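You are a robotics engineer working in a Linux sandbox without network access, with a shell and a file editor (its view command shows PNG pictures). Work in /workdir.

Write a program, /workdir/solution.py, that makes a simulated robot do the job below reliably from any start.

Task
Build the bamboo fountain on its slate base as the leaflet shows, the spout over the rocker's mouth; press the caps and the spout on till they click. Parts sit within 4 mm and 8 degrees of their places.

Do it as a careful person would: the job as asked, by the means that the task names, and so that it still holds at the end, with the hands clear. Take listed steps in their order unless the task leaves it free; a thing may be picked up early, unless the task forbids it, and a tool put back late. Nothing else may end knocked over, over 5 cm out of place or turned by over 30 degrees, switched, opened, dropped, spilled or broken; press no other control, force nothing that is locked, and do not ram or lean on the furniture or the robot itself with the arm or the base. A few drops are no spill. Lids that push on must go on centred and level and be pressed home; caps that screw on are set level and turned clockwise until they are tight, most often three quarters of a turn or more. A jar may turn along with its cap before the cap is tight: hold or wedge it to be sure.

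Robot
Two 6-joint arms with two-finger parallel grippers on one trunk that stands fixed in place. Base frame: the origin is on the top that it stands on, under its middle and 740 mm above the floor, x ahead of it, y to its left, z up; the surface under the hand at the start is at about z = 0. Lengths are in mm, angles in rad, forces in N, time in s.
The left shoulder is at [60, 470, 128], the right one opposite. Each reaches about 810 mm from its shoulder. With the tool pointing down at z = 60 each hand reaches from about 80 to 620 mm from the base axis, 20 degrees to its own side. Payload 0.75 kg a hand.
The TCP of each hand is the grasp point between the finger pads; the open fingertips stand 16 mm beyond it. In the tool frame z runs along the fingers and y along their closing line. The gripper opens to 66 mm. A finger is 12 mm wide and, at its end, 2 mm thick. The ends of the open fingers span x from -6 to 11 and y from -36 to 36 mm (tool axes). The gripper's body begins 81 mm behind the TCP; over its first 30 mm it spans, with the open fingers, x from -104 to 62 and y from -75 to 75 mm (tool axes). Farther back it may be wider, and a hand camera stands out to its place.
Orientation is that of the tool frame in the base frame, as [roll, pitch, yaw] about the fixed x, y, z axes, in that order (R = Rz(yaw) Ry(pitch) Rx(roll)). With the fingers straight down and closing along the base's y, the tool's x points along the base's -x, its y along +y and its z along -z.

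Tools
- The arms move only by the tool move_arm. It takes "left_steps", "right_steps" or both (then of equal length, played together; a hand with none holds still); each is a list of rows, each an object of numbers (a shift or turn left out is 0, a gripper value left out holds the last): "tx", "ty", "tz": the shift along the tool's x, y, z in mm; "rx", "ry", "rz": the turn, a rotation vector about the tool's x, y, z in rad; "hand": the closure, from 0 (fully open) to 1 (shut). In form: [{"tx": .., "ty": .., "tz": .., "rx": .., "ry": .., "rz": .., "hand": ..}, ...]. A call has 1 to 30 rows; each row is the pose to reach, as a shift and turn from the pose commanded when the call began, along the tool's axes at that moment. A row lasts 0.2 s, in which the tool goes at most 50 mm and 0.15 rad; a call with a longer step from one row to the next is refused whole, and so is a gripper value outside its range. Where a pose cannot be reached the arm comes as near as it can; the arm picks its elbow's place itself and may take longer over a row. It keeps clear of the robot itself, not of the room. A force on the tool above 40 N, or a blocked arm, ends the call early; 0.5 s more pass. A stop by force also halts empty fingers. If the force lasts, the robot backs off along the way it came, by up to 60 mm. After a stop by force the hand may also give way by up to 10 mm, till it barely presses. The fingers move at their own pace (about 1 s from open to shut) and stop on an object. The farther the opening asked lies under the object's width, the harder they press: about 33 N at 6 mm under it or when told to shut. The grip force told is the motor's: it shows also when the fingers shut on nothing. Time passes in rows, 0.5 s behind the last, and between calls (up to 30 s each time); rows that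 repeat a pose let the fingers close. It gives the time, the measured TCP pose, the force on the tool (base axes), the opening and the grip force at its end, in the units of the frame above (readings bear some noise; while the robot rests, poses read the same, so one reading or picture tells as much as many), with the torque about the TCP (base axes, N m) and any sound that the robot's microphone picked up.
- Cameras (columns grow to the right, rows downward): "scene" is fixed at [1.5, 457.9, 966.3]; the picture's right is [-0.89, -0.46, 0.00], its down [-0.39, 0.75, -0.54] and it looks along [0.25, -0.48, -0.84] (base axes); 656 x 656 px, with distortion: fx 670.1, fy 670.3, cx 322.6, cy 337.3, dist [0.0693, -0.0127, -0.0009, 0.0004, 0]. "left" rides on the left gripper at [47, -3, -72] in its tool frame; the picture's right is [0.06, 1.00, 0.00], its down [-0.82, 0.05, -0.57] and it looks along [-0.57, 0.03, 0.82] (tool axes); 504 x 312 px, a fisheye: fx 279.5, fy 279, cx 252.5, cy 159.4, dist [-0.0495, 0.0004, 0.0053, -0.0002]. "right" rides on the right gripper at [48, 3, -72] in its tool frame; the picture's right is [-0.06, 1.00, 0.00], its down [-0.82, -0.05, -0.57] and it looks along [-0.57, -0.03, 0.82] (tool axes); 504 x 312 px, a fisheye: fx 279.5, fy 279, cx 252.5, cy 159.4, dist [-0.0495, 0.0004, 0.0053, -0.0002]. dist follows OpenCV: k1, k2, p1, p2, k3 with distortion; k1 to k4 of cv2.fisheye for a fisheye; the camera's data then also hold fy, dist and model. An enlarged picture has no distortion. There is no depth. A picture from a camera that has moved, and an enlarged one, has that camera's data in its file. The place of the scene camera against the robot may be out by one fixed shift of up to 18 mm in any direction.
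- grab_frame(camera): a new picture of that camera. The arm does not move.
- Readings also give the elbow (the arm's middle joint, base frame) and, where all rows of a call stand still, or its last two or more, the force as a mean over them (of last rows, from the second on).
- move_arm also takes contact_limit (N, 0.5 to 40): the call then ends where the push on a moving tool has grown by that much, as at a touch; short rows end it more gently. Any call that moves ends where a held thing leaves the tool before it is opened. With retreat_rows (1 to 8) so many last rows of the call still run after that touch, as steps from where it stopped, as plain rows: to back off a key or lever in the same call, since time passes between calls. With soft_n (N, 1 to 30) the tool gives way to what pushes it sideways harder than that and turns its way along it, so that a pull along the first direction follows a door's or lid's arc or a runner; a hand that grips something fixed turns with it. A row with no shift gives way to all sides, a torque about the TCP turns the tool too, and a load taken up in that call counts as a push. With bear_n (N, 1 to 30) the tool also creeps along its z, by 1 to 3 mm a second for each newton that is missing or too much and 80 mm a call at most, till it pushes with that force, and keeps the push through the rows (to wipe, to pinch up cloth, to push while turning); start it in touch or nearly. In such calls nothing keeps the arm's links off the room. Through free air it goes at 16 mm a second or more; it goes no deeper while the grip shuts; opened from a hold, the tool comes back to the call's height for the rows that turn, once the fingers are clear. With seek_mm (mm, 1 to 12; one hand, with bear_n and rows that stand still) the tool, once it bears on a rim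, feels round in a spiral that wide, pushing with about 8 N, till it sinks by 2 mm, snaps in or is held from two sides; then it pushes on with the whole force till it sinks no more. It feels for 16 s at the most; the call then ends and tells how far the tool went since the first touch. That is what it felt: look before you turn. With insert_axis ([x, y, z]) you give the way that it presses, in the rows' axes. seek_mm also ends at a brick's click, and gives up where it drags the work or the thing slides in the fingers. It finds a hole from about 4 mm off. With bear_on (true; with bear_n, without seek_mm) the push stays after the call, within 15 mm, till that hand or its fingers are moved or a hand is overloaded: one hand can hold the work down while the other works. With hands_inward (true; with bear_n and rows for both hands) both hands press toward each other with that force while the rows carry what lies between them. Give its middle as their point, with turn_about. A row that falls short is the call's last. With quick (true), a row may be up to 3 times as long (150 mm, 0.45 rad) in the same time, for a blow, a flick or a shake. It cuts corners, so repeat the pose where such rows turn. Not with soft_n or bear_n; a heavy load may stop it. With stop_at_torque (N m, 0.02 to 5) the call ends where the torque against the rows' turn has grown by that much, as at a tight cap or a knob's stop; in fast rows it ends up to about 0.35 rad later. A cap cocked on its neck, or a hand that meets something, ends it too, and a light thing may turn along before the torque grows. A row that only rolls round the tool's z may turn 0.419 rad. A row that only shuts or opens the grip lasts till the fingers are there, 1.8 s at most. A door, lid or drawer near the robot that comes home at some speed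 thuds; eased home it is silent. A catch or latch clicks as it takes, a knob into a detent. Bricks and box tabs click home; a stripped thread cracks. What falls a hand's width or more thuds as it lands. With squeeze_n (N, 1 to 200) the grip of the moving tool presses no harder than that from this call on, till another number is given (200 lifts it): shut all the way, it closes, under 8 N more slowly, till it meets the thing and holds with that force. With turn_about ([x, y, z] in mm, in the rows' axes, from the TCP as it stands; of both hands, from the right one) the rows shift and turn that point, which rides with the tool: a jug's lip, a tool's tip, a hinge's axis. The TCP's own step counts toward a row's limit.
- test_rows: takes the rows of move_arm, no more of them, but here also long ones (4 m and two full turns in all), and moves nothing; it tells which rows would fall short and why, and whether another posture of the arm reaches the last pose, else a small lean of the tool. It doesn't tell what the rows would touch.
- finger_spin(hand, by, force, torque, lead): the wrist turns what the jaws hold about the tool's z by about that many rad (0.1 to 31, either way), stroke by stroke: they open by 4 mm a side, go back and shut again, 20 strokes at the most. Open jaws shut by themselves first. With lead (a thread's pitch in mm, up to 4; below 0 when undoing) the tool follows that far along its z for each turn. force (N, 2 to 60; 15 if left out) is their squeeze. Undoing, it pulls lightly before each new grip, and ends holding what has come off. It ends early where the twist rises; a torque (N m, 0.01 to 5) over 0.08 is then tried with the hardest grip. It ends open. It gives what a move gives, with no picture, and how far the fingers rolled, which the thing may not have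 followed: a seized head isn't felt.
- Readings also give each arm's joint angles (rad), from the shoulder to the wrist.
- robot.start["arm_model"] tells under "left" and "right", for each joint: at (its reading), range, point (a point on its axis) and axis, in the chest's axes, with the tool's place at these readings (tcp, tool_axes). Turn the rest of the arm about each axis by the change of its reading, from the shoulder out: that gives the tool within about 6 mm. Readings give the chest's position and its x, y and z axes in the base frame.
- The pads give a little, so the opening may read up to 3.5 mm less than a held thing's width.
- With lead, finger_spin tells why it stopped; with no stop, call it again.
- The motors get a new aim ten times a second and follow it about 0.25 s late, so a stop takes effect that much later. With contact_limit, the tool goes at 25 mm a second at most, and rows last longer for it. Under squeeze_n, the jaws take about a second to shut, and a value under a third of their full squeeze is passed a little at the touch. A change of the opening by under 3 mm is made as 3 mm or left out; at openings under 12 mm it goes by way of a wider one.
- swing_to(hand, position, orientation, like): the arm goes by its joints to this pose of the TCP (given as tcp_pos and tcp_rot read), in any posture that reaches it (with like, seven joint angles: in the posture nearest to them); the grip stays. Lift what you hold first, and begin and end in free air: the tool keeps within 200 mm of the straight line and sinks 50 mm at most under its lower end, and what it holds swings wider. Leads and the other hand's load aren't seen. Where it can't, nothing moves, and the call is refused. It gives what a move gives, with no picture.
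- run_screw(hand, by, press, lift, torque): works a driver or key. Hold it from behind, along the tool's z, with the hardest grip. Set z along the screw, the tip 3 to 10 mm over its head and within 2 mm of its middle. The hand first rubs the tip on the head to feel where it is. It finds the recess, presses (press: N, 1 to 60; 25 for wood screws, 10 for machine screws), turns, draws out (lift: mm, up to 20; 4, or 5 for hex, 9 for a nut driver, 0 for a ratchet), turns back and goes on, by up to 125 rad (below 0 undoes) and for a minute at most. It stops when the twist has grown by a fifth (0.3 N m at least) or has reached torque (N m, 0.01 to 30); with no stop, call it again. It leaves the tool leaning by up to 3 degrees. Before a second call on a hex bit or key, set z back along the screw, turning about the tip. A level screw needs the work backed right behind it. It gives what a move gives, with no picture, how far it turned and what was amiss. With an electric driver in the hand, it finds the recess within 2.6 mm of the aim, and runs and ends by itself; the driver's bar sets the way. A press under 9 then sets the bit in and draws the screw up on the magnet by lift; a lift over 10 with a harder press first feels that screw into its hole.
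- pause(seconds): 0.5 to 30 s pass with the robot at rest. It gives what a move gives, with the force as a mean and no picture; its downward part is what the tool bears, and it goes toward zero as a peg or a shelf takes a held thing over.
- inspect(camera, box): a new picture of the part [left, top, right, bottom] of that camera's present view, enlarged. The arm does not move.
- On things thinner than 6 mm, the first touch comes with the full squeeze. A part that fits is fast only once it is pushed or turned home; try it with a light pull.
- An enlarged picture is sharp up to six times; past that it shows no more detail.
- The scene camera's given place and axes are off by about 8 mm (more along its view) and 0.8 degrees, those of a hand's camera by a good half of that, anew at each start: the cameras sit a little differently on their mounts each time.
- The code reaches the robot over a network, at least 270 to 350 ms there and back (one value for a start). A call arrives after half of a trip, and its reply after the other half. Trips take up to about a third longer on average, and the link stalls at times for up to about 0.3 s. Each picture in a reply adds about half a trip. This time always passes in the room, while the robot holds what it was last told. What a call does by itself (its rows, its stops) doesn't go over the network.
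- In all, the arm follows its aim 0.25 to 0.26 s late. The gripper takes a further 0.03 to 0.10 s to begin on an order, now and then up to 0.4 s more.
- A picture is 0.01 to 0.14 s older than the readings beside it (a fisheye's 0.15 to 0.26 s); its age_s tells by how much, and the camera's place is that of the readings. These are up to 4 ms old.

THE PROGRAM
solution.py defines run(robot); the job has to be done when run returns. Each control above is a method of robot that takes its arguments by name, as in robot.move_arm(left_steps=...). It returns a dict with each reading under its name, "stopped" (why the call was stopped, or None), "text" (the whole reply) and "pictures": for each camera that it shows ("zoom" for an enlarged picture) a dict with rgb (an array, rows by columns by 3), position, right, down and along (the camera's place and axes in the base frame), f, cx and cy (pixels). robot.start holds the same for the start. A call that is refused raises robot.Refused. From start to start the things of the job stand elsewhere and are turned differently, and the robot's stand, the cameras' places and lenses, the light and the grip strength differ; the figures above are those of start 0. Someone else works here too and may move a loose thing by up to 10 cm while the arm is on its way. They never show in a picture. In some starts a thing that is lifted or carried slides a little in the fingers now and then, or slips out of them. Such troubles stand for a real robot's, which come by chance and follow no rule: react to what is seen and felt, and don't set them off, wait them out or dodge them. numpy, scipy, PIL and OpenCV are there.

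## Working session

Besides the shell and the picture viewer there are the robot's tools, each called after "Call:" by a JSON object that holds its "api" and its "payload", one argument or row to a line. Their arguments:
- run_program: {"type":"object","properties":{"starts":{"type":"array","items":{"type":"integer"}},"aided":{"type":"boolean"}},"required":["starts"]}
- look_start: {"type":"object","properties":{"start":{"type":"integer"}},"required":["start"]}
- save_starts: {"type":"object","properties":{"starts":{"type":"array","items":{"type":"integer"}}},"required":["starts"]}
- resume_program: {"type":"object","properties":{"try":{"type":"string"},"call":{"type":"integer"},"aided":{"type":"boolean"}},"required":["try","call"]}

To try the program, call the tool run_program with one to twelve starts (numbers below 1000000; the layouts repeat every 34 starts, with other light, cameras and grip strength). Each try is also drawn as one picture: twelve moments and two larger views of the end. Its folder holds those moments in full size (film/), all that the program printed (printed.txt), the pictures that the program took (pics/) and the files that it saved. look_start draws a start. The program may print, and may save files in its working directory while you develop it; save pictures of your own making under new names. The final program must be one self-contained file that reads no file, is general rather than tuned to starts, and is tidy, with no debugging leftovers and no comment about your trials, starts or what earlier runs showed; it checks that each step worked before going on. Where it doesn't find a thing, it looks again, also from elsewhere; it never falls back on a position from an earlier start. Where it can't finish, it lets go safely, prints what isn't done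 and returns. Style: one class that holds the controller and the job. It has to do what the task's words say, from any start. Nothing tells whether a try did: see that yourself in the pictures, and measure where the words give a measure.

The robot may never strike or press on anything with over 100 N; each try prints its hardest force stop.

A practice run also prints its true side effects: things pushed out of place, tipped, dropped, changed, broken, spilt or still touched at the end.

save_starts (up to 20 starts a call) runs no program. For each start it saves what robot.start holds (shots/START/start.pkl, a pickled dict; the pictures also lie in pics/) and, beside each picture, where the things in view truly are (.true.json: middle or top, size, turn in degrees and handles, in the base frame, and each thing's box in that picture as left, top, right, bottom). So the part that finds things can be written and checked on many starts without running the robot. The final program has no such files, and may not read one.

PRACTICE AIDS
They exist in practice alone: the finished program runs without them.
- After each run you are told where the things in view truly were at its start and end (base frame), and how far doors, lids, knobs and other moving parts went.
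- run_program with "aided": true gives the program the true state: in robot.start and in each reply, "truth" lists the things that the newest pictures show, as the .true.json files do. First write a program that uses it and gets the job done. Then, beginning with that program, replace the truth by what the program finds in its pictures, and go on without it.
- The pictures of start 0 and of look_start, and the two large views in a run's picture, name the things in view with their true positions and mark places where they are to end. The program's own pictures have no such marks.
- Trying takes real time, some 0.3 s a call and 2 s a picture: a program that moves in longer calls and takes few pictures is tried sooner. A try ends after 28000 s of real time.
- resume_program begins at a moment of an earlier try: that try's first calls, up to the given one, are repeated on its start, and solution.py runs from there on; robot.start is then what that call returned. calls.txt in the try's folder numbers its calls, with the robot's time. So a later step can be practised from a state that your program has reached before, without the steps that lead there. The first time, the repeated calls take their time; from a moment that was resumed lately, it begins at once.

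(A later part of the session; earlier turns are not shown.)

View /workdir/tmp/a.png

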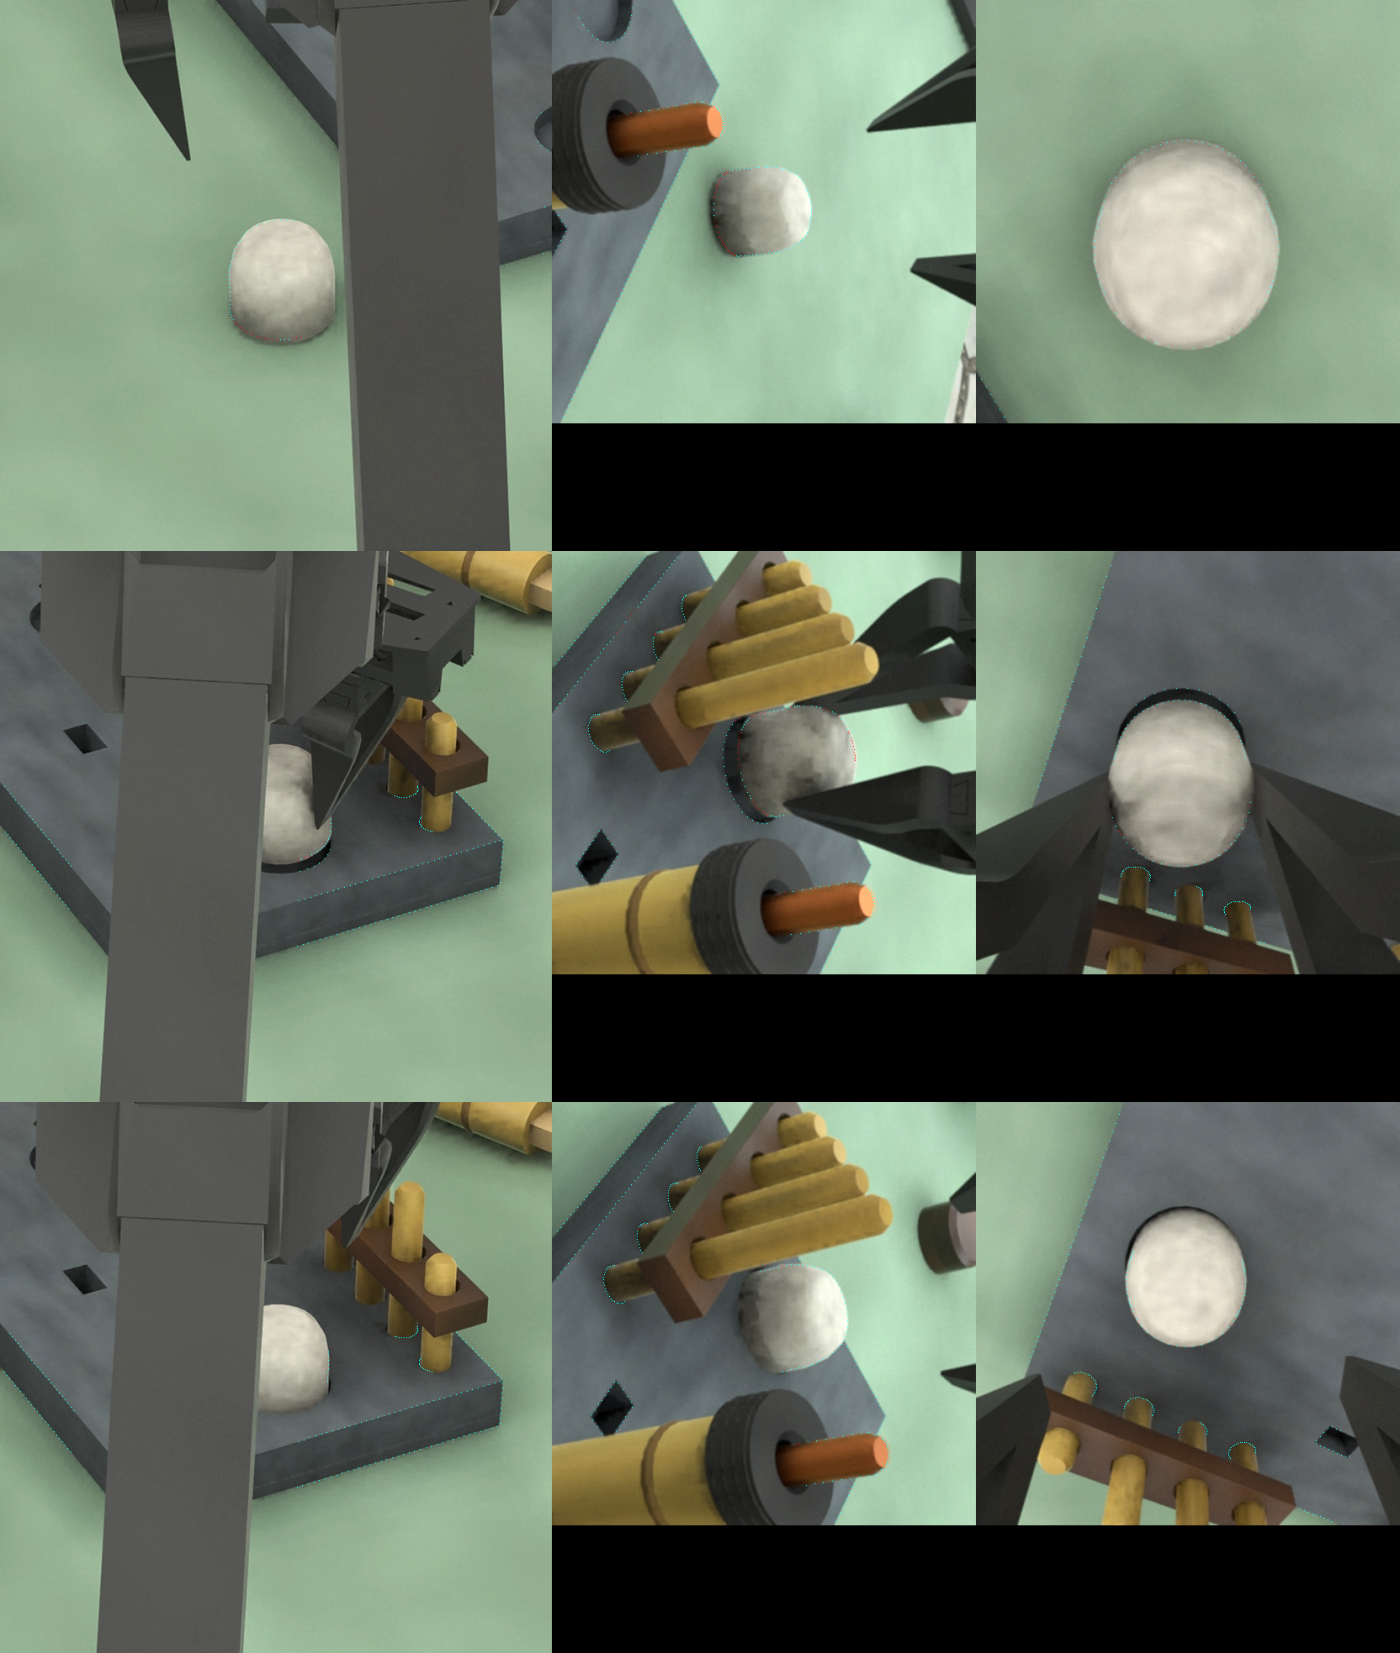

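Call:
{"api": "run_program", "payload": {
  "starts": [0,2,3,4,7,15,19,35]
}}

```text
start 0: the program ran to its end; ended at 1752 s after 1008 calls; force stops 0; side effects: none; picture: runs/012_start0/film.png
truly, at the start (base frame, mm): catch bowl middle [314.0, -642.0, 15.0], turned 52.0 degrees; knocking stone middle [656.0, -410.0, 18.0], turned 152.0 degrees; forked post middle [509.0, 248.0, 14.0], turned 151.0 degrees; forked post middle [395.0, 312.0, 14.0], turned -121.0 degrees; bamboo rocker middle [470.0, -446.0, 15.0], turned -91.0 degrees; bamboo column middle [279.0, -469.0, 50.0], turned -143.0 degrees; corded collar middle [226.0, -233.0, 7.0], turned 105.0 degrees; short cane middle [155.0, 319.0, 33.0], turned 85.0 degrees; medium cane middle [285.0, 193.0, 48.0], turned -90.0 degrees; long cane middle [285.0, 147.0, 57.0], turned -90.0 degrees; longest cane middle [285.0, 239.0, 66.0], turned -90.0 degrees; fence rail middle [127.0, 92.0, 6.0], turned 42.0 degrees; post cap middle [362.0, -422.0, 11.0], turned 83.0 degrees; post cap middle [143.0, -229.0, 11.0], turned 39.0 degrees; bamboo spout middle [138.0, -108.0, 12.0], turned 146.0 degrees; slate base middle [357.0, -120.0, 80.0], turned -90.0 degrees
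truly, at the end (base frame, mm): catch bowl middle [351.0, -41.0, 30.0], turned 126.0 degrees; knocking stone middle [351.0, -223.0, 33.0], turned -168.0 degrees; forked post middle [314.0, -125.0, 59.0], turned 90.0 degrees; forked post middle [386.0, -125.0, 59.0], turned 90.0 degrees; bamboo rocker middle [352.0, -137.0, 90.0], turned -90.0 degrees; bamboo column middle [406.0, -54.0, 72.0], turned -85.0 degrees; corded collar middle [406.0, -54.0, 129.0], turned 111.0 degrees; short cane middle [412.0, -238.0, 39.0], turned 41.0 degrees; medium cane middle [412.0, -212.0, 48.0], turned -36.0 degrees; long cane middle [412.0, -186.0, 57.0], turned -120.0 degrees; longest cane middle [412.0, -160.0, 66.0], turned -178.0 degrees; fence rail middle [413.0, -199.0, 53.0], turned 90.0 degrees; post cap middle [314.0, -125.0, 113.0], turned 111.0 degrees; post cap middle [386.0, -125.0, 113.0], turned -16.0 degrees; bamboo spout middle [386.0, -55.0, 157.0], turned -88.0 degrees; slate base middle [357.0, -120.0, 80.0], turned -90.0 degrees
not done: []

start 2: the program ran to its end; ended at 1414 s after 857 calls; force stops 0; side effects: none; picture: runs/012_start2/film.png
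truly, at the start (base frame, mm): catch bowl middle [208.0, 12.0, 15.0], turned -74.0 degrees; knocking stone middle [209.0, -449.0, 18.0], turned 26.0 degrees; forked post middle [474.0, 314.0, 14.0], turned -172.0 degrees; forked post middle [172.0, 136.0, 14.0], turned -144.0 degrees; bamboo rocker middle [511.0, -357.0, 15.0], turned -71.0 degrees; bamboo column middle [286.0, -103.0, 50.0], turned 41.0 degrees; corded collar middle [506.0, -55.0, 7.0], turned -75.0 degrees; short cane middle [526.0, 291.0, 33.0], turned -20.0 degrees; medium cane middle [285.0, 393.0, 48.0], turned -90.0 degrees; long cane middle [285.0, 347.0, 57.0], turned -90.0 degrees; longest cane middle [285.0, 439.0, 66.0], turned -90.0 degrees; fence rail middle [179.0, 316.0, 6.0], turned 69.0 degrees; post cap middle [177.0, -375.0, 11.0], turned -120.0 degrees; post cap middle [333.0, -320.0, 11.0], turned 1.0 degrees; bamboo spout middle [479.0, 476.0, 12.0], turned -122.0 degrees; slate base middle [357.0, 80.0, 80.0], turned -90.0 degrees
truly, at the end (base frame, mm): catch bowl middle [350.0, 157.0, 30.0], turned 40.0 degrees; knocking stone middle [351.0, -22.0, 33.0], turned 46.0 degrees; forked post middle [315.0, 75.0, 59.0], turned 90.0 degrees; forked post middle [386.0, 75.0, 59.0], turned 90.0 degrees; bamboo rocker middle [351.0, 63.0, 90.0], turned -91.0 degrees; bamboo column middle [406.0, 147.0, 72.0], turned 55.0 degrees; corded collar middle [406.0, 146.0, 129.0], turned -41.0 degrees; short cane middle [412.0, -38.0, 39.0], turned -46.0 degrees; medium cane middle [412.0, -12.0, 48.0], turned -54.0 degrees; long cane middle [412.0, 14.0, 57.0], turned -119.0 degrees; longest cane middle [412.0, 40.0, 66.0], turned -122.0 degrees; fence rail middle [413.0, 2.0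, 53.0], turned -90.0 degrees; post cap middle [315.0, 75.0, 113.0], turned 32.0 degrees; post cap middle [386.0, 75.0, 113.0], turned 145.0 degrees; bamboo spout middle [386.0, 145.0, 157.0], turned -89.0 degrees; bamboo holder middle [320.0, 370.0, 11.0], turned -90.0 degrees
not done: []

start 3: the program ran to its end; ended at 1492 s after 904 calls; force stops 0; side effects: none; picture: runs/012_start3/film.png
truly, at the start (base frame, mm): catch bowl middle [225.0, -72.0, 15.0], turned -178.0 degrees; knocking stone middle [89.0, -241.0, 18.0], turned 40.0 degrees; forked post middle [158.0, 173.0, 14.0], turned -49.0 degrees; forked post middle [184.0, 75.0, 14.0], turned 83.0 degrees; bamboo rocker middle [411.0, -244.0, 15.0], turned -97.0 degrees; bamboo column middle [282.0, -154.0, 50.0], turned 179.0 degrees; corded collar middle [181.0, -236.0, 7.0], turned 92.0 degrees; short cane middle [578.0, 267.0, 33.0], turned -154.0 degrees; medium cane middle [285.0, 343.0, 48.0], turned -90.0 degrees; long cane middle [285.0, 297.0, 57.0], turned -90.0 degrees; longest cane middle [285.0, 389.0, 66.0], turned -90.0 degrees; fence rail middle [435.0, 298.0, 6.0], turned 48.0 degrees; post cap middle [411.0, -447.0, 11.0], turned -34.0 degrees; post cap middle [340.0, -445.0, 11.0], turned 121.0 degrees; bamboo spout middle [429.0, 406.0, 12.0], turned 8.0 degrees; slate base middle [357.0, 30.0, 80.0], turned -90.0 degrees
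truly, at the end (base frame, mm): catch bowl middle [350.0, 108.0, 30.0], turned -80.0 degrees; knocking stone middle [350.0, -73.0, 33.0], turned 79.0 degrees; forked post middle [314.0, 25.0, 59.0], turned 90.0 degrees; forked post middle [387.0, 25.0, 59.0], turned 90.0 degrees; bamboo rocker middle [352.0, 12.0, 90.0], turned -90.0 degrees; bamboo column middle [406.0, 96.0, 72.0], turned -152.0 degrees; corded collar middle [406.0, 97.0, 129.0], turned 140.0 degrees; short cane middle [413.0, -89.0, 39.0], turned 164.0 degrees; medium cane middle [412.0, -63.0, 48.0], turned 135.0 degrees; long cane middle [412.0, -37.0, 57.0], turned 135.0 degrees; longest cane middle [412.0, -11.0, 66.0], turned -75.0 degrees; fence rail middle [413.0, -49.0, 53.0], turned 90.0 degrees; post cap middle [314.0, 25.0, 113.0], turned 21.0 degrees; post cap middle [386.0, 25.0, 114.0], turned -38.0 degrees; bamboo spout middle [386.0, 96.0, 157.0], turned -90.0 degrees; bamboo holder middle [320.0, 320.0, 11.0], turned -90.0 degrees
not done: []

start 4: the program ran to its end; ended at 872 s after 504 calls; force stops 0; side effects: none; picture: runs/012_start4/film.png
truly, at the start (base frame, mm): catch bowl middle [350.0, -255.0, 15.0], turned 118.0 degrees; knocking stone middle [212.0, -101.0, 18.0], turned 81.0 degrees; forked post middle [486.0, 4.0, 14.0], turned -130.0 degrees; forked post middle [425.0, 308.0, 14.0], turned 52.0 degrees; bamboo rocker middle [525.0, -295.0, 15.0], turned 173.0 degrees; bamboo column middle [367.0, -164.0, 50.0], turned 39.0 degrees; corded collar middle [171.0, 129.0, 7.0], turned 4.0 degrees; short cane middle [219.0, 163.0, 33.0], turned 60.0 degrees; medium cane middle [301.0, 399.0, 48.0], turned -101.0 degrees; long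 cane middle [292.0, 354.0, 57.0], turned -101.0 degrees; longest cane middle [310.0, 444.0, 66.0], turned -101.0 degrees; fence rail middle [509.0, 351.0, 6.0], turned -42.0 degrees; post cap middle [100.0, -271.0, 11.0], turned 129.0 degrees; post cap middle [261.0, -225.0, 11.0], turned 82.0 degrees; bamboo spout middle [123.0, 217.0, 12.0], turned 128.0 degrees; slate base middle [357.0, 30.0, 80.0], turned -90.0 degrees
truly, at the end (base frame, mm): catch bowl middle [350.0, 108.0, 30.0], turned 151.0 degrees; knocking stone middle [350.0, -72.0, 33.0], turned 16.0 degrees; forked post middle [486.0, 4.0, 14.0], turned -130.0 degrees; forked post middle [426.0, 308.0, 14.0], turned 52.0 degrees; bamboo rocker middle [525.0, -295.0, 15.0], turned 173.0 degrees; bamboo column middle [407.0, 96.0, 72.0], turned 66.0 degrees; corded collar middle [406.0, 96.0, 129.0], turned 54.0 degrees; short cane middle [412.0, -88.0, 39.0], turned 15.0 degrees; medium cane middle [412.0, -63.0, 48.0], turned 135.0 degrees; long cane middle [412.0, -36.0, 57.0], turned -122.0 degrees; longest cane middle [412.0, -10.0, 66.0], turned -150.0 degrees; fence rail middle [413.0, -50.0, 53.0], turned -90.0 degrees; post cap middle [100.0, -271.0, 11.0], turned 129.0 degrees; post cap middle [261.0, -225.0, 11.0], turned 82.0 degrees; bamboo spout middle [123.0, 217.0, 12.0], turned 128.0 degrees; bamboo holder middle [331.0, 370.0, 11.0], turned -101.0 degrees
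not done: ['post', 'post', 'rocker', 'cap', 'cap', 'spout']

start 7: the program ran to its end; ended at 1479 s after 817 calls; force stops 0; side effects: none; picture: runs/012_start7/film.png
truly, at the start (base frame, mm): catch bowl middle [117.0, -104.0, 15.0], turned 11.0 degrees; knocking stone middle [306.0, -407.0, 18.0], turned 51.0 degrees; forked post middle [360.0, 114.0, 36.0], turned 1.0 degrees; forked post middle [499.0, 160.0, 14.0], turned -153.0 degrees; bamboo rocker middle [483.0, -308.0, 15.0], turned -92.0 degrees; bamboo column middle [401.0, -352.0, 50.0], turned 93.0 degrees; corded collar middle [291.0, -236.0, 7.0], turned -89.0 degrees; short cane middle [215.0, 85.0, 33.0], turned -176.0 degrees; medium cane middle [285.0, 293.0, 48.0], turned -90.0 degrees; long cane middle [285.0, 247.0, 57.0], turned -90.0 degrees; longest cane middle [285.0, 339.0, 66.0], turned -90.0 degrees; fence rail middle [146.0, 313.0, 6.0], turned 97.0 degrees; post cap middle [366.0, -302.0, 11.0], turned -177.0 degrees; post cap middle [172.0, -278.0, 11.0], turned 139.0 degrees; bamboo spout middle [399.0, 472.0, 12.0], turned 138.0 degrees; slate base middle [357.0, -20.0, 80.0], turned -90.0 degrees
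truly, at the end (base frame, mm): catch bowl middle [351.0, 57.0, 30.0], turned -44.0 degrees; knocking stone middle [351.0, -122.0, 33.0], turned 68.0 degrees; forked post middle [145.0, 198.0, 14.0], turned 159.0 degrees; forked post middle [387.0, -26.0, 59.0], turned 90.0 degrees; bamboo rocker middle [483.0, -308.0, 15.0], turned -92.0 degrees; bamboo column middle [407.0, 47.0, 72.0], turned 24.0 degrees; corded collar middle [406.0, 47.0, 129.0], turned -130.0 degrees; short cane middle [413.0, -138.0, 39.0], turned 136.0 degrees; medium cane middle [412.0, -112.0, 48.0], turned 63.0 degrees; long cane middle [412.0, -86.0, 57.0], turned -84.0 degrees; longest cane middle [412.0, -60.0, 66.0], turned -105.0 degrees; fence rail middle [413.0, -98.0, 53.0], turned 90.0 degrees; post cap middle [366.0, -302.0, 11.0], turned -177.0 degrees; post cap middle [172.0, -278.0, 11.0], turned 139.0 degrees; bamboo spout middle [399.0, 472.0, 12.0], turned 138.0 degrees; bamboo holder middle [320.0, 270.0, 11.0], turned -90.0 degrees
not done: ['post', 'post', 'rocker', 'cap', 'cap', 'spout']

start 15: the program ran to its end; ended at 1587 s after 950 calls; force stops 0; side effects: none; picture: runs/012_start15/film.png
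truly, at the start (base frame, mm): catch bowl middle [442.0, -92.0, 15.0], turned -79.0 degrees; knocking stone middle [199.0, -411.0, 18.0], turned -51.0 degrees; forked post middle [103.0, 180.0, 14.0], turned -52.0 degrees; forked post middle [273.0, 482.0, 52.0], turned -130.0 degrees; bamboo rocker middle [379.0, -246.0, 15.0], turned 95.0 degrees; bamboo column middle [58.0, -313.0, 50.0], turned -48.0 degrees; corded collar middle [425.0, -401.0, 7.0], turned -25.0 degrees; short cane middle [466.0, 307.0, 33.0], turned -143.0 degrees; medium cane middle [211.0, 340.0, 48.0], turned -88.0 degrees; long cane middle [212.0, 294.0, 57.0], turned -88.0 degrees; longest cane middle [209.0, 386.0, 66.0], turned -88.0 degrees; fence rail middle [358.0, 399.0, 6.0], turned -103.0 degrees; post cap middle [300.0, -385.0, 11.0], turned -97.0 degrees; post cap middle [214.0, -162.0, 11.0], turned -101.0 degrees; bamboo spout middle [374.0, 239.0, 12.0], turned -139.0 degrees; slate base middle [307.0, 30.0, 80.0], turned -90.0 degrees
truly, at the end (base frame, mm): catch bowl middle [301.0, 109.0, 30.0], turned -121.0 degrees; knocking stone middle [300.0, -74.0, 33.0], turned 80.0 degrees; forked post middle [336.0, 25.0, 59.0], turned 90.0 degrees; forked post middle [264.0, 25.0, 59.0], turned 90.0 degrees; bamboo rocker middle [300.0, 13.0, 90.0], turned -91.0 degrees; bamboo column middle [356.0, 97.0, 72.0], turned 161.0 degrees; corded collar middle [356.0, 97.0, 129.0], turned 60.0 degrees; short cane middle [362.0, -88.0, 39.0], turned 151.0 degrees; medium cane middle [362.0, -62.0, 48.0], turned -76.0 degrees; long cane middle [362.0, -36.0, 57.0], turned -101.0 degrees; longest cane middle [362.0, -10.0, 66.0], turned -88.0 degrees; fence rail middle [361.0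, -50.0, 53.0], turned -90.0 degrees; post cap middle [264.0, 25.0, 113.0], turned -52.0 degrees; post cap middle [335.0, 25.0, 114.0], turned -52.0 degrees; bamboo spout middle [336.0, 97.0, 157.0], turned -92.0 degrees; bamboo holder middle [247.0, 318.0, 11.0], turned -88.0 degrees
not done: []

start 19: the program crashed; ended at 689 s after 321 calls; force stops 0; side effects: none; picture: runs/012_start19/film.png
truly, at the start (base frame, mm): catch bowl middle [267.0, -296.0, 15.0], turned -102.0 degrees; knocking stone middle [376.0, -102.0, 18.0], turned 163.0 degrees; forked post middle [399.0, 462.0, 14.0], turned 99.0 degrees; forked post middle [177.0, 212.0, 52.0], turned -100.0 degrees; bamboo rocker middle [464.0, -258.0, 15.0], turned -88.0 degrees; bamboo column middle [94.0, -346.0, 50.0], turned 43.0 degrees; corded collar middle [227.0, -407.0, 7.0], turned -136.0 degrees; short cane middle [502.0, 287.0, 33.0], turned 116.0 degrees; medium cane middle [235.0, 393.0, 48.0], turned -90.0 degrees; long cane middle [235.0, 347.0, 57.0], turned -90.0 degrees; longest cane middle [241.0, 433.0, 66.0], turned -84.0 degrees; fence rail middle [102.0, 338.0, 6.0], turned 15.0 degrees; post cap middle [150.0, -20.0, 11.0], turned -85.0 degrees; post cap middle [34.0, -91.0, 11.0], turned 168.0 degrees; bamboo spout middle [394.0, 311.0, 12.0], turned -179.0 degrees; slate base middle [307.0, 80.0, 80.0], turned -90.0 degrees
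truly, at the end (base frame, mm): catch bowl middle [267.0, -296.0, 15.0], turned -102.0 degrees; knocking stone middle [376.0, -102.0, 18.0], turned 163.0 degrees; forked post middle [399.0, 462.0, 14.0], turned 99.0 degrees; forked post middle [165.0, 149.0, 14.0], turned -13.0 degrees; bamboo rocker middle [464.0, -258.0, 15.0], turned -88.0 degrees; bamboo column middle [94.0, -346.0, 50.0], turned 43.0 degrees; corded collar middle [227.0, -407.0, 7.0], turned -136.0 degrees; short cane middle [362.0, -38.0, 39.0], turned 88.0 degrees; medium cane middle [362.0, -12.0, 48.0], turned -44.0 degrees; long cane middle [362.0, 14.0, 57.0], turned 162.0 degrees; longest cane middle [362.0, 40.0, 66.0], turned -99.0 degrees; fence rail middle [102.0, 338.0, 6.0], turned 15.0 degrees; post cap middle [150.0, -20.0, 11.0], turned -85.0 degrees; post cap middle [34.0, -91.0, 11.0], turned 168.0 degrees; bamboo spout middle [394.0, 311.0, 12.0], turned -179.0 degrees; bamboo holder middle [270.0, 370.0, 11.0], turned -90.0 degrees
Traceback (most recent call last):
  File "solution.py", line 1848, in run
    FountainBuilder(robot).build()
    ~~~~~~~~~~~~~~~~~~~~~~~~~~~~^^
  File "solution.py", line 1777, in build
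    self.advance(step)
    ~~~~~~~~~~~~^^^^^^
  File "solution.py", line 1754, in advance
    arm = self.press(part, step) if loose_on else self.bring(part, step)
                                                  ~~~~~~~~~~^^^^^^^^^^^^
  File "solution.py", line 1725, in bring
    if not self.take(part, carry):
           ~~~~~~~~~^^^^^^^^^^^^^
  File "solution.py", line 1571, in take
    self.travel(arm, self.posture(arm, backed(carry.start @ hold.tool, STANDOFF)), SPAN)
    ~~~~~~~~~~~^^^^^^^^^^^^^^^^^^^^^^^^^^^^^^^^^^^^^^^^^^^^^^^^^^^^^^^^^^^^^^^^^^^^^^^^^
  File "solution.py", line 957, in travel
    self.follow(arm, self.route(arm, goal, max(arm.opening, opening or 0)), opening=opening)
    ~~~~~~~~~~~^^^^^^^^^^^^^^^^^^^^^^^^^^^^^^^^^^^^^^^^^^^^^^^^^^^^^^^^^^^^^^^^^^^^^^^^^^^^^
  File "solution.py", line 884, in follow
    self.play(arm, commands, opening)
    ~~~~~~~~~^^^^^^^^^^^^^^^^^^^^^^^^
  File "solution.py", line 864, in play
    reply = self.note(self.robot.move_arm(**{arm.side + "_steps": rows}))
                      ~~~~~~~~~~~~~~~~~~~^^^^^^^^^^^^^^^^^^^^^^^^^^^^^^^
Refused: row 1 steps farther than a row can; nothing moved

start 35: the program ran to its end; ended at 2157 s after 1470 calls; force stops 0; side effects: none; picture: runs/012_start35/film.png
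truly, at the start (base frame, mm): catch bowl middle [322.0, -335.0, 15.0], turned 59.0 degrees; knocking stone middle [205.0, -50.0, 18.0], turned -3.0 degrees; forked post middle [538.0, 450.0, 14.0], turned 174.0 degrees; forked post middle [532.0, 138.0, 14.0], turned -155.0 degrees; bamboo rocker middle [467.0, -215.0, 15.0], turned -117.0 degrees; bamboo column middle [276.0, -103.0, 50.0], turned -158.0 degrees; corded collar middle [217.0, 43.0, 7.0], turned 17.0 degrees; short cane middle [617.0, 366.0, 33.0], turned 68.0 degrees; medium cane middle [284.0, 438.0, 48.0], turned -110.0 degrees; long cane middle [268.0, 394.0, 57.0], turned -110.0 degrees; longest cane middle [300.0, 481.0, 66.0], turned -110.0 degrees; fence rail middle [475.0, 349.0, 6.0], turned 83.0 degrees; post cap middle [330.0, -408.0, 11.0], turned -2.0 degrees; post cap middle [270.0, -207.0, 11.0], turned -159.0 degrees; bamboo spout middle [153.0, 226.0, 12.0], turned -89.0 degrees; slate base middle [357.0, 80.0, 80.0], turned -90.0 degrees
truly, at the end (base frame, mm): catch bowl middle [351.0, 159.0, 30.0], turned -81.0 degrees; knocking stone middle [351.0, -22.0, 33.0], turned -40.0 degrees; forked post middle [315.0, 74.0, 59.0], turned 90.0 degrees; forked post middle [386.0, 74.0, 59.0], turned 92.0 degrees; bamboo rocker middle [350.0, 62.0, 90.0], turned -89.0 degrees; bamboo column middle [406.0, 145.0, 72.0], turned -109.0 degrees; corded collar middle [407.0, 145.0, 129.0], turned 28.0 degrees; short cane middle [412.0, -38.0, 39.0], turned 34.0 degrees; medium cane middle [412.0, -12.0, 48.0], turned 177.0 degrees; long cane middle [412.0, 14.0, 57.0], turned -112.0 degrees; longest cane middle [412.0, 40.0, 66.0], turned -135.0 degrees; fence rail middle [413.0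, 0.0, 53.0], turned 90.0 degrees; post cap middle [315.0, 72.0, 121.0], turned 63.0 degrees; post cap middle [386.0, 74.0, 114.0], turned -8.0 degrees; bamboo spout middle [151.0, 226.0, 12.0], turned -91.0 degrees; bamboo holder middle [309.0, 403.0, 11.0], turned -110.0 degrees
not done: ['cap', 'spout']
```

```bash
cd /workdir; sort -k4 -n tmp/load.txt | tail -2; cat > dev/sum.sh <<'E'
#!/bin/bash
for d in /workdir/runs/$1_start${2:-*}; do echo "== $(basename $d) $(tail -1 $d/log.txt | cut -c1-16)"; grep -E "SETBACK|FIND AGAIN|reply|NOTE|PLAN [a-z ]* \[|calibrated" $d/log.txt | grep -v "heard: snap" | sed -E 's/(calibrated [a-z]* \[[^]]*\]).*/\1/; s/ pad .*//' | cut -c1-${3:-170}; done
E
chmod +x dev/sum.sh; dev/sum.sh 012; grep -hE "push|snap|RESULT (cap|spout)" runs/012_start{0,2,3,15,35}/log.txt | cut -c16-110
```

```text
02:17:32 Mem: 3984 2830 918 13 461 1154 3.68 2.55 1.07 1/169 3035
02:19:32 Mem: 3984 3078 603 13 531 906 0.89 1.88 1.00 1/168 3041
== 012_start0 [1745.7 c 110] R
[ 101.0 c   6] calibrated left [1, 3, 6, 4, 126, 12, 5, 3, 9, 6, 2]
[ 211.9 c  10] calibrated right [2, 1, 3, 1, 1, 2, 5, 5, 1, 1, 3]
[ 460.9 c  56] PLAN short cane left [233.277 -63.277   5.702] cost 4.43
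[1170.3 c  83] PLAN post left [204.32  245.393  13.855] cost 3.97
[1228.5 c  88] PLAN post left [105.593  46.081  13.92 ] cost 4.2
== 012_start15 [1575.4 c 106] R
[ 100.3 c   6] calibrated left [1, 2, 10, 1, 5, 2, 1, 4, 3, 3, 6]
[ 206.8 c  10] calibrated right [3, 7, 3, 2, 4, 5, 2, 1, 1, 3, 4]
[ 987.5 c  65] PLAN post left [151.455  39.239  13.611] cost 1.58
[1006.7 c  70] PLAN post left [151.507  39.264  13.879] cost 1.61
[1014.4 c  75] PLAN post left [ 88.572 -59.201  13.972] cost 4.32
[1059.4 c  77] SETBACK the left arm cannot reach
[1443.9 c 101] PLAN spout left [409.666 380.      0.   ] cost 4.85
== 012_start19 [ 685.0 c  60] P
[ 106.4 c   6] calibrated left [1, 1, 2, 2, 1, 1, 3, 5, 2, 2, 9]
[ 222.6 c  10] calibrated right [3, 2, 6, 2, 3, 5, 4, 3, 3, 2, 2]
[ 619.2 c  55]    reply: left None ["left hand out of reach, approached as far as the arm can: row 22 (row 22: the arm would meet the robot's body; short by 6.0 mm and 0.
[ 622.7 c  55]    reply: left None ["left hand out of reach, approached as far as the arm can: row 1 (row 1: the arm would meet the robot's body; short by 3.0 mm and 0.0 
[ 627.4 c  55]    reply: left None ["left hand out of reach, approached as far as the arm can: row 2 (row 2: the arm would meet the robot's body; short by 5.0 mm and 0.0 
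[ 628.7 c  55]    reply: left None ["left hand out of reach, approached as far as the arm can: row 2 (row 2: the arm would meet the robot's body; short by 4.0 mm and 0.0 
[ 630.0 c  55]    reply: left None ["left hand out of reach, approached as far as the arm can: row 2 (row 2: the arm would meet the robot's body; short by 6.0 mm and 0.0 
[ 631.3 c  55]    reply: left None ["left hand out of reach, approached as far as the arm can: row 2 (row 2: the arm would meet the robot's body; short by 3.0 mm and 0.0 
[ 632.6 c  55]    reply: left None ["left hand out of reach, approached as far as the arm can: row 2 (row 2: the arm would meet the robot's body; short by 5.0 mm and 0.0 
[ 634.0 c  55]    reply: left None ["left hand out of reach, approached as far as the arm can: row 3 (row 3: the arm would meet the robot's body; short by 13.0 mm and 0.0
[ 635.6 c  55]    reply: left None ["left hand out of reach, approached as far as the arm can: row 3 (row 3: the arm would meet the robot's body; short by 9.0 mm and 0.01
[ 637.1 c  55]    reply: left None ["left hand out of reach, approached as far as the arm can: row 3 (row 3: the arm would meet the robot's body; short by 10.0 mm and 0.0
[ 638.7 c  55]    reply: left None ["left hand out of reach, approached as far as the arm can: row 3 (row 3: the arm would meet the robot's body; short by 9.0 mm and 0.01
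[ 640.1 c  55]    reply: left None ["left hand out of reach, approached as far as the arm can: row 3 (row 3: the arm would meet the robot's body; short by 8.0 mm and 0.01
[ 641.6 c  55]    reply: left None ["left hand out of reach, approached as far as the arm can: row 3 (row 3: the arm would meet the robot's body; short by 9.0 mm and 0.01
[ 643.2 c  55]    reply: left None ["left hand out of reach, approached as far as the arm can: row 3 (row 3: the arm would meet the robot's body; short by 9.0 mm and 0.01
[ 644.8 c  55]    reply: left None ["left hand out of reach, approached as far as the arm can: row 3 (row 3: the arm would meet the robot's body; short by 10.0 mm and 0.0
[ 646.6 c  55] SETBACK the fingers missed the rail
[ 659.7 c  58] FIND AGAIN ['post'] [194.664 194.492   1.064]
== 012_start2 [1399.9 c  86] R
[ 108.4 c   6] calibrated left [2, 1, 19, 9, 4, 3, 7, 2, 35, 2, 2]
[ 198.1 c  10] calibrated right [16, 8, 3, 7, 8, 1, 1, 5, 2, 5, 9]
[ 702.4 c  55] PLAN collar right [180. -70.   0.] cost 2.59
[1278.8 c  82] PLAN spout left [139.666 290.      0.   ] cost 4.32
== 012_start3 [1476.7 c  88] R
[  99.8 c   6] calibrated left [3, 2, 5, 5, 2, 2, 4, 4, 1, 4, 3]
[ 191.8 c  10] calibrated right [4, 7, 1, 3, 5, 4, 9, 2, 2, 2, 3]
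[1368.0 c  85] PLAN spout left [199.666 190.      0.   ] cost 4.55
== 012_start35 [2145.4 c 114] R
[ 105.9 c   6] calibrated left [1, 2, 3, 3, 0, 3, 2, 3, 1, 7, 0]
[ 203.0 c  10] calibrated right [8, 11, 5, 5, 12, 5, 2, 3, 2, 9, 1]
[1215.0 c  67] SETBACK the right arm cannot reach
[1223.2 c  69] FIND AGAIN ['cap'] [319.468  61.159 134.176]
== 012_start4 [ 861.8 c  58] S
[ 101.8 c   6] calibrated left [4, 3, 2, 7, 5, 2, 5, 4, 3, 6, 6]
[ 200.4 c  10] calibrated right [4, 10, 5, 4, 6, 1, 5, 14, 3, 4, 4]
[ 846.5 c  56] SETBACK no hand can take the post where it lies
[ 854.9 c  56] SETBACK no hand can take the post where it lies
[ 861.8 c  57] SETBACK no hand can take the post where it lies
[ 861.8 c  58] SETBACK no hand can take the post where it lies
== 012_start7 [1459.6 c 141] R
[ 106.3 c   6] calibrated left [1, 6, 3, 5, 6, 3, 6, 3, 1, 3, 1]
[ 205.6 c  10] calibrated right [1, 4, 2, 6, 2, 4, 4, 2, 1, 1, 1]
[ 580.8 c  48] PLAN rail left [180.  20.   0.] cost 2.61
[ 895.6 c  60] SETBACK the right arm cannot reach
[ 958.8 c  67] PLAN post left [179.246 281.494  13.944] cost 4.64
[ 971.2 c  68] FIND AGAIN ['post'] [364.038 118.716  35.314]
[ 998.0 c  79] PLAN post left [226.409 -17.675  13.938] cost 1.45
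[1055.7 c  90] PLAN post right [226.548 -17.968  14.675] cost 1.5
[1117.0 c 100] PLAN post left [226.666 -18.216  14.12 ] cost 1.48
[1179.0 c 107] PLAN post left [226.62  -18.119  14.062] cost 1.49
[1216.1 c 115] PLAN post left [226.685 -18.258  14.24 ] cost 1.49
[1259.0 c 124] PLAN post left [226.896 -18.717  14.18 ] cost 1.48
[1296.3 c 131] PLAN post right [226.885 -18.692  13.954] cost 1.47
[1316.3 c 136] PLAN post left [168.516 248.056  13.921] cost 7.13
    push 6 [ 0.055 -0.794 -5.16 ] [-4.2, -5.4, -0.5]
    push 11 [ -0.293  -0.388 -14.929] [1.6, 0.9, 4.3]
    push 6 [-1.046 -0.449 -5.885] [-3.3, -4.3, 0.8]
    push 11 [ -1.415  -0.92  -16.648] [2.6, 3.4, 4.3]
RESULT cap [  4.303  36.443 102.91 ] [1.244 0.005] False
    push 9 [-0.506 -0.538 -0.712] [2.4, 2.5, 12.5]
    push 14 [-0.648 -0.689 -0.265] [0.0, -0.5, 15.0]
   reply: right None ['heard: snap'] [ 0.813  0.454  1.227 -0.024  1.491  0.035]
    push 19 [-0.634 -0.673 -1.233] [2.9, 1.7, 20.4]
RESULT cap [  4.672  36.492 101.799] [0.571 0.005] True
RESULT cap [  5.78  -36.436 102.683] [1.081 0.007] False
    push 9 [-0.231 -0.31  -0.446] [1.1, 0.8, 10.1]
    push 14 [-0.315 -0.425 -0.159] [3.2, 4.9, 17.8]
   reply: right None ['heard: snap'] [ 0.93   0.288  1.484 -0.03   1.401  0.152]
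    push 19 [-0.381 -1.166 -1.337] [0.4, 0.7, 16.4]
RESULT cap [  5.437 -35.98  101.712] [0.516 0.004] True
RESULT spout [-67.183  55.843 137.83 ] [3.647 0.065] False
    push 9 [-1.359 -1.99  -2.537] [-2.4, -4.6, 6.0]
   reply: right None ['heard: snap'] [ 0.888  0.456  1.065 -0.066  1.365  0.113]
    push 14 [-1.111 -0.789 -3.337] [-2.0, -2.1, 14.2]
RESULT spout [-66.785  55.48  136.436] [2.178 0.054] True
    push 6 [-0.426  1.237 -2.446] [-0.4, 0.6, 2.6]
    push 11 [-1.269  2.373 -7.415] [-5.3, 7.4, 4.3]
    push 6 [-1.556  1.681 -3.926] [-7.6, 9.1, -1.8]
    push 11 [-1.072  1.248 -7.748] [1.5, -2.3, 6.8]
RESULT cap [  5.285  35.712 103.241] [1.296 0.004] False
    push 9 [-0.534  0.634 -0.686] [-3.9, 4.3, 5.0]
    push 14 [-0.537  0.638 -0.985] [2.5, -3.5, 16.0]
   reply: left None ['heard: snap'] [-0.897  0.592  1.     0.051  1.55  -0.054]
    push 19 [-0.24   0.903 -1.585] [1.4, -2.7, 17.2]
RESULT cap [  5.178  35.817 102.038] [0.163 0.011] True
RESULT cap [  2.002 -33.168 101.041] [2.153 0.234] False
    push 9 [-0.272  0.416  0.358] [-2.5, 1.7, 8.8]
    push 14 [0.059 0.632 0.359] [-0.4, 0.9, 12.1]
   reply: left None ['heard: snap'] [-1.016  0.433  1.265  0.054  1.454 -0.164]
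    push 19 [-0.891  0.339 -0.948] [-2.2, 4.5, 14.8]
RESULT cap [  4.451 -35.588 101.787] [0.748 0.006] True
RESULT spout [-203.247 -188.903    2.667] [310.398   0.063] False
RESULT spout [-65.383  55.271 137.981] [3.631 0.019] False
    push 9 [ 0.146 -0.136 -0.001] [4.6, -3.1, 13.2]
    push 14 [ 0.417  0.155 -0.002] [-0.3, 0.6, 11.7]
   reply: left None ['heard: snap'] [-0.77   0.449  1.054  0.047  1.656  0.066]
    push 19 [ 0.428  0.258 -0.962] [-3.2, 3.4, 14.6]
RESULT spout [-65.297  55.219 136.956] [2.657 0.021] True
    push 6 [-0.619  2.975 -6.305] [1.7, -2.6, 3.2]
    push 11 [ -2.73    5.694 -22.657] [-1.0, -0.5, 3.3]
RESULT cap [  5.365  36.224 103.131] [1.204 0.002] False
   reply: left None ['heard: snap'] [-0.97   0.618  0.956  0.059  1.388 -0.187]
RESULT cap [  5.393  36.263 102.444] [0.575 0.012] True
RESULT cap [  4.578 -35.738 103.066] [1.165 0.003] False
    push 9 [ 0.078 -0.287  0.697] [4.6, 6.4, 14.3]
    push 14 [-0.702 -1.402 -1.218] [-1.6, -3.9, 14.0]
   reply: right None ['heard: snap'] [ 1.107  0.644  0.911 -0.01   1.421 -0.112]
    push 19 [-0.436 -1.315 -1.192] [-3.1, -5.6, 16.8]
RESULT cap [  4.973 -35.792 101.904] [0.25  0.005] True
RESULT spout [-150.356 -156.573    0.497] [265.045   0.039] False
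   reply: left None ['heard: snap'] [-0.846  0.562  0.939  0.042  1.616 -0.824]
RESULT spout [-65.815  55.647 136.518] [2.205 0.02 ] True
    push 6 [0.414 0.319 0.111] [-0.9, 2.6, 6.0]
    push 11 [-0.479 -0.14  -0.67 ] [0.0, 2.6, 13.4]
    push 6 [-0.722 -0.644 -4.026] [4.0, 9.5, 2.3]
    push 11 [-1.824 -0.747 -7.669] [-0.5, -5.7, 6.2]
   reply: right None ['heard: snap'] [ 1.037  0.66   0.956  0.112  1.309 -0.894]
RESULT cap [  5.058  35.476 103.511] [1.59  0.003] True
RESULT cap [  4.054 -36.582 103.09 ] [1.564 0.003] False
    push 9 [-0.146 -0.368 -0.063] [3.1, 1.4, 13.1]
    push 14 [-0.603 -1.507 -1.148] [1.5, 3.8, 18.0]
   reply: right None ['heard: snap'] [ 1.22   0.555  1.072 -0.08   1.321 -0.033]
    push 19 [-0.559 -1.394 -1.238] [1.6, 6.9, 22.7]
RESULT cap [  4.437 -35.865 102.122] [0.575 0.002] True
RESULT spout [-353.448  118.434    2.553] [321.788   0.085] False
RESULT spout [-67.041  57.121 134.536] [2.619 0.046] False
    push 9 [-0.698  0.887 -0.068] [-4.6, 6.1, 6.3]
   reply: left None ['heard: snap'] [-0.908  0.449  1.056  0.031  1.649 -0.136]
    push 14 [-0.52   0.64  -1.565] [4.1, -2.9, 18.8]
RESULT spout [-66.248  56.48  133.836] [1.841 0.05 ] True
RESULT cap [  5.273  36.314 103.035] [1.116 0.003] False
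   reply: left None ['heard: snap'] [-0.871  0.593  0.986 -0.019  1.562 -0.079]
RESULT cap [  5.4    35.99  103.401] [1.463 0.002] True
RESULT cap [  7.068 -35.081 111.97 ] [10.044  0.078] False
RESULT cap [  9.799 -34.392 111.84 ] [10.66   0.088] False
RESULT cap [  5.25  -34.567 111.323] [9.536 0.089] False
RESULT cap [  5.402 -35.602 111.78 ] [9.81 0.09] False
RESULT cap [  7.954 -36.112 111.792] [10.054  0.082] False
    push 6 [0. 0. 0.] [1.1, -1.6, 9.2]
    push 11 [0. 0. 0.] [2.4, -3.3, 15.5]
RESULT cap [  6.011 -36.849 112.027] [9.993 0.089] False
RESULT cap [  6.746 -35.564 112.045] [10.132  0.084] False
RESULT cap [  5.588 -35.465 111.976] [10.007  0.086] False
RESULT cap [  8.567 -35.034 111.094] [9.76  0.015] False
```

```bash
cd /workdir; for s in 35 15 7; do echo == $s; grep -B9 -A3 "cannot reach" runs/012_start$s/log.txt | cut -c2-9,16-230; done; echo; grep -h -B1 "push 6" runs/012_start{0,2,3}/log.txt | grep lower | cut -c16-330;  grep -m1 "out of reach" runs/012_start19/log.txt;  grep "PLAN rail" runs/012_start19/log.txt
```

```text
== 35
1183.6 c  v092 locate cap 0.00/0 0.93/122 0.89/118 0.91/131 strain 2.76
1183.6 c    moved [-0.344 -0.17   0.365] [ 0.225 -0.111  0.747] trim [-0.946 -2.236  1.74 ] fill [0.    0.921 0.825] match 0.9
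1183.6 cRESULT cap [  5.4    35.99  103.401] [1.463 0.002] True
1183.6 cPLAN cap right final cost 0.11 pad [ 0.  0. 12.] z [ 0.252  0.074 -0.965] [ 0.129  0.224 -0.966] 54 54
1196.0 c  v093 locate cap 0.95/121 1.00/58 0.91/126 0.00/0 strain 2.21
1196.0 c    moved [ 0.789 -1.017 -0.298] [-0.022  0.207 -8.144] trim [-0.273  0.238 -1.831] fill [0.827 0.688 0.903] match 0.93
1206.8 c  gripped cap 34.0 of 36 26.1 [[-1.0, -0.5, -1.2], [0.5, -0.0, 0.4], [2.1, 0.6, 3.2], [2.5, 1.3, 0.3], [1.5, -0.4, 1.2], [-0.3, 0.4, -1.0]]
1215.0 c  v094 load cap 0.71/58 0.76/79 0.96/93 0.98/207 strain 2.24
1215.0 c    grip [-0.556  0.161  0.137] [ 0.346 -8.825 -0.149] trim [ 0.986 -0.007 -0.215] [0.042 0.257 0.112] tip [ 2.109  2.269 -0.083] match 0.81
1215.0 cSETBACK the right arm cannot reach
1223.2 c  v095 locate cap 0.20/120 0.50/108 0.37/123 0.99/317 strain 6.02
1223.2 c    moved [ 6.53  12.268  0.64 ] [7.39  6.362 2.18 ] trim [-2.143  0.678 -0.109] fill [0.087 0.086 0.099] match 0.35
1223.2 c  v096 locate cap 0.23/121 0.37/93 0.37/125 0.98/300 strain 3.95
== 15
1006.7 cPLAN post left [151.507  39.264  13.879] cost 1.61 pad [ 0.  0. 72.] z [ 0.207  0.143 -0.968] [ 0.143 -0.207 -0.968] 46 46
1014.4 c  v076 locate post 0.82/10 0.83/228 0.76/252 1.00/121 strain 3.18
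1014.4 c    moved [-0.331 -0.064 -0.265] [28.89  21.869 -0.286] trim [-0.042 -0.826 -0.298] fill [0.    0.941 0.947] match 0.79
1014.4 cPLAN post left [ 88.572 -59.201  13.972] cost 4.32 pad [ 0.  0. 72.] z [-0.206 -0.159 -0.965] [ 0.159 -0.206 -0.965] 46 46
1041.3 c  v077 locate post 0.80/106 0.86/175 0.84/252 1.00/121 strain 2.2
1041.3 c    moved [-0.023  0.629 -0.522] [-4.016 -3.02  -0.134] trim [ 0.953  0.556 -0.285] fill [0.926 0.92  0.965] match 0.83
1050.8 c  gripped post 26.3 of 28 32.9 [[0.2, -0.5, 1.7], [-1.7, -0.9, -0.8], [0.3, -0.2, 0.5]]
1059.4 c  v078 load post 0.00/0 0.92/139 0.89/128 1.00/97 strain 7.66
1059.4 c    grip [ 1.082 -0.507 -0.305] [ 59.602  -1.693 -14.501] trim [ 1.136 -0.387 -0.587] [-0.033  0.042  0.072] tip [ 0.9    0.77  -3.009] match 0.89
1059.4 cSETBACK the left arm cannot reach
1068.6 c  v079 locate post 0.32/31 0.71/197 0.96/237 1.00/36 strain 7.31
1068.6 c    moved [ -6.674  -3.174 -22.087] [ 14.795 -17.358  -1.583] trim [-2.619  0.983  3.291] fill [0.501 0.959 0.974] match 0.8
1068.6 cRESULT post [  84.249 -203.818   17.5  ] [246.424   1.678] False
== 7
 858.7 cPLAN bowl right final cost 0.09 pad [ 0.  0. 23.] z [ 0.058  0.255 -0.965] [ 0.224  0.13  -0.966] 66.0 66.0
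 865.2 c  v065 locate bowl 0.00/0 0.95/285 1.00/327 0.00/0 strain 1.7
 865.2 c    moved [-0.166  0.653  0.031] [-0.037  0.03  -1.043] trim [-0.067 -0.44  -1.5  ] fill [0.    0.716 0.778] match 0.97
 879.9 c  gripped bowl 54.9 of 56 32.8 [[0.2, 0.9, 2.9], [-0.1, 0.9, -0.2], [-0.8, -1.2, -0.7], [-0.8, -1.2, -0.7], [-0.9, -1.1, -0.7], [1.3, 0.7, 0.2], [0.1, 0.3, 0.0]]
 886.9 c  v066 load bowl 1.00/25 0.95/255 0.99/287 0.91/202 strain 1.54
 886.9 c    grip [-0.359 -0.096  0.158] [ 0.239 -1.143 -0.036] trim [-0.83  -0.046  0.837] [ 0.087  0.111 -0.017] tip [-0.065  0.261  0.793] match 0.96
 895.6 c  v067 load bowl 1.00/22 0.97/202 0.94/300 0.93/177 strain 3.68
 895.6 c    grip [ 1.384  0.258 -0.617] [  2.199 -26.579   0.063] trim [ 0.554 -0.107  0.154] [-0.085 -0.162  0.011] tip [8.532 3.67  3.131] match 0.94
 895.6 c    align [7.874 3.837 3.083] 26.39 [[-1.9, -2.0, -22.4], [-0.6, 1.6, 0.9], [0.7, 0.9, 0.8], [0.5, 0.6, -0.5], [0.7, -0.2, 0.0]]
 895.6 cSETBACK the right arm cannot reach
 904.5 c  v068 locate bowl 0.92/106 0.97/240 0.96/335 0.95/141 strain 2.98
 904.5 c    moved [ 1.836 -0.127 -7.798] [-1.535  5.925  4.818] trim [-0.364 -0.212 -0.671] fill [0.959 0.774 0.955] match 0.95
 904.5 cRESULT bowl [-81.794   6.844  20.844] [5.612 0.353] False

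    lower [(138.8, 1.3, 1.1, 138.2), (135.3, 1.0, 0.8, 135.7), (131.8, 0.6, 0.4, 132.5), (128.3, 0.8, 0.7, 129.4), (110.3, 0.9, 0.7, 111.9), (92.3, 1.2, 0.8, 93.1), (74.3, 1.1, 0.5, 76.3), (56.3, 0.6, 1.3, 61.6)]
    lower [(138.5, 0.4, 0.4, 141.2), (135.0, -0.4, -0.5, 136.8), (131.5, 0.2, -0.6, 133.2), (128.0, -0.3, 0.3, 130.8), (110.0, 0.8, 0.7, 115.2)]
    lower [(17.2, -1.3, 0.2, 16.1), (13.7, -0.7, 0.3, 16.1), (10.2, 0.6, -0.5, 14.4), (6.7, 0.5, -1.1, 10.9), (2.0, 0.6, -1.3, 8.3)]
    lower [(80.6, 0.5, -0.6, 85.1), (77.1, 0.6, -0.6, 80.2), (73.6, 0.4, -0.4, 75.3), (70.1, 0.4, -0.3, 71.9), (63.0, 0.5, -0.3, 65.7), (59.5, 0.4, -0.0, 60.5), (56.0, 0.3, 0.1, 57.9), (52.5, 0.5, 0.0, 54.3), (45.0, 1.0, -0.3, 48.1), (41.5, 0.9, -0.2, 44.2), (38.0, 1.0, -0.2, 42.3), (34.5, 0.4, -1.2, 36.9), (27.0,
    lower [(80.7, 0.0, 0.7, 81.6), (77.2, -0.8, 0.4, 74.1), (73.7, 1.5, -1.8, 78.0), (70.2, 0.7, -0.8, 74.4), (63.0, 1.1, -0.3, 66.0), (59.5, 0.3, -0.6, 60.5), (56.0, 0.6, -0.9, 58.6), (52.5, 0.0, -0.3, 53.5), (45.0, -0.4, -0.1, 46.4), (41.5, -0.4, 0.0, 42.9), (38.0, -0.1, 0.5, 40.0), (34.5, 0.3, 0.4, 35.9), (27.0
[ 619.2 c  55]    reply: left None ["left hand out of reach, approached as far as the arm can: row 22 (row 22: the arm would meet the robot's body; short by 6.0 mm and 0.0 rad)"] [-0.684 -0.536  2.571 -0.26   1.241  2.201]
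[ 610.1 c  54] PLAN rail left final cost 2.28 pad [26.  0. 10.] z [-0.253 -0.065 -0.965] [-0.004 -0.259 -0.966] 42 42
[ 654.0 c  56] PLAN rail left final cost 2.4 pad [26.  0. 10.] z [-0.252 -0.062 -0.966] [-0.004 -0.259 -0.966] 42 42
[ 685.0 c  60] PLAN rail left final cost 2.43 pad [26.  0. 10.] z [-0.251 -0.063 -0.966] [-0.004 -0.259 -0.966] 42 42
```

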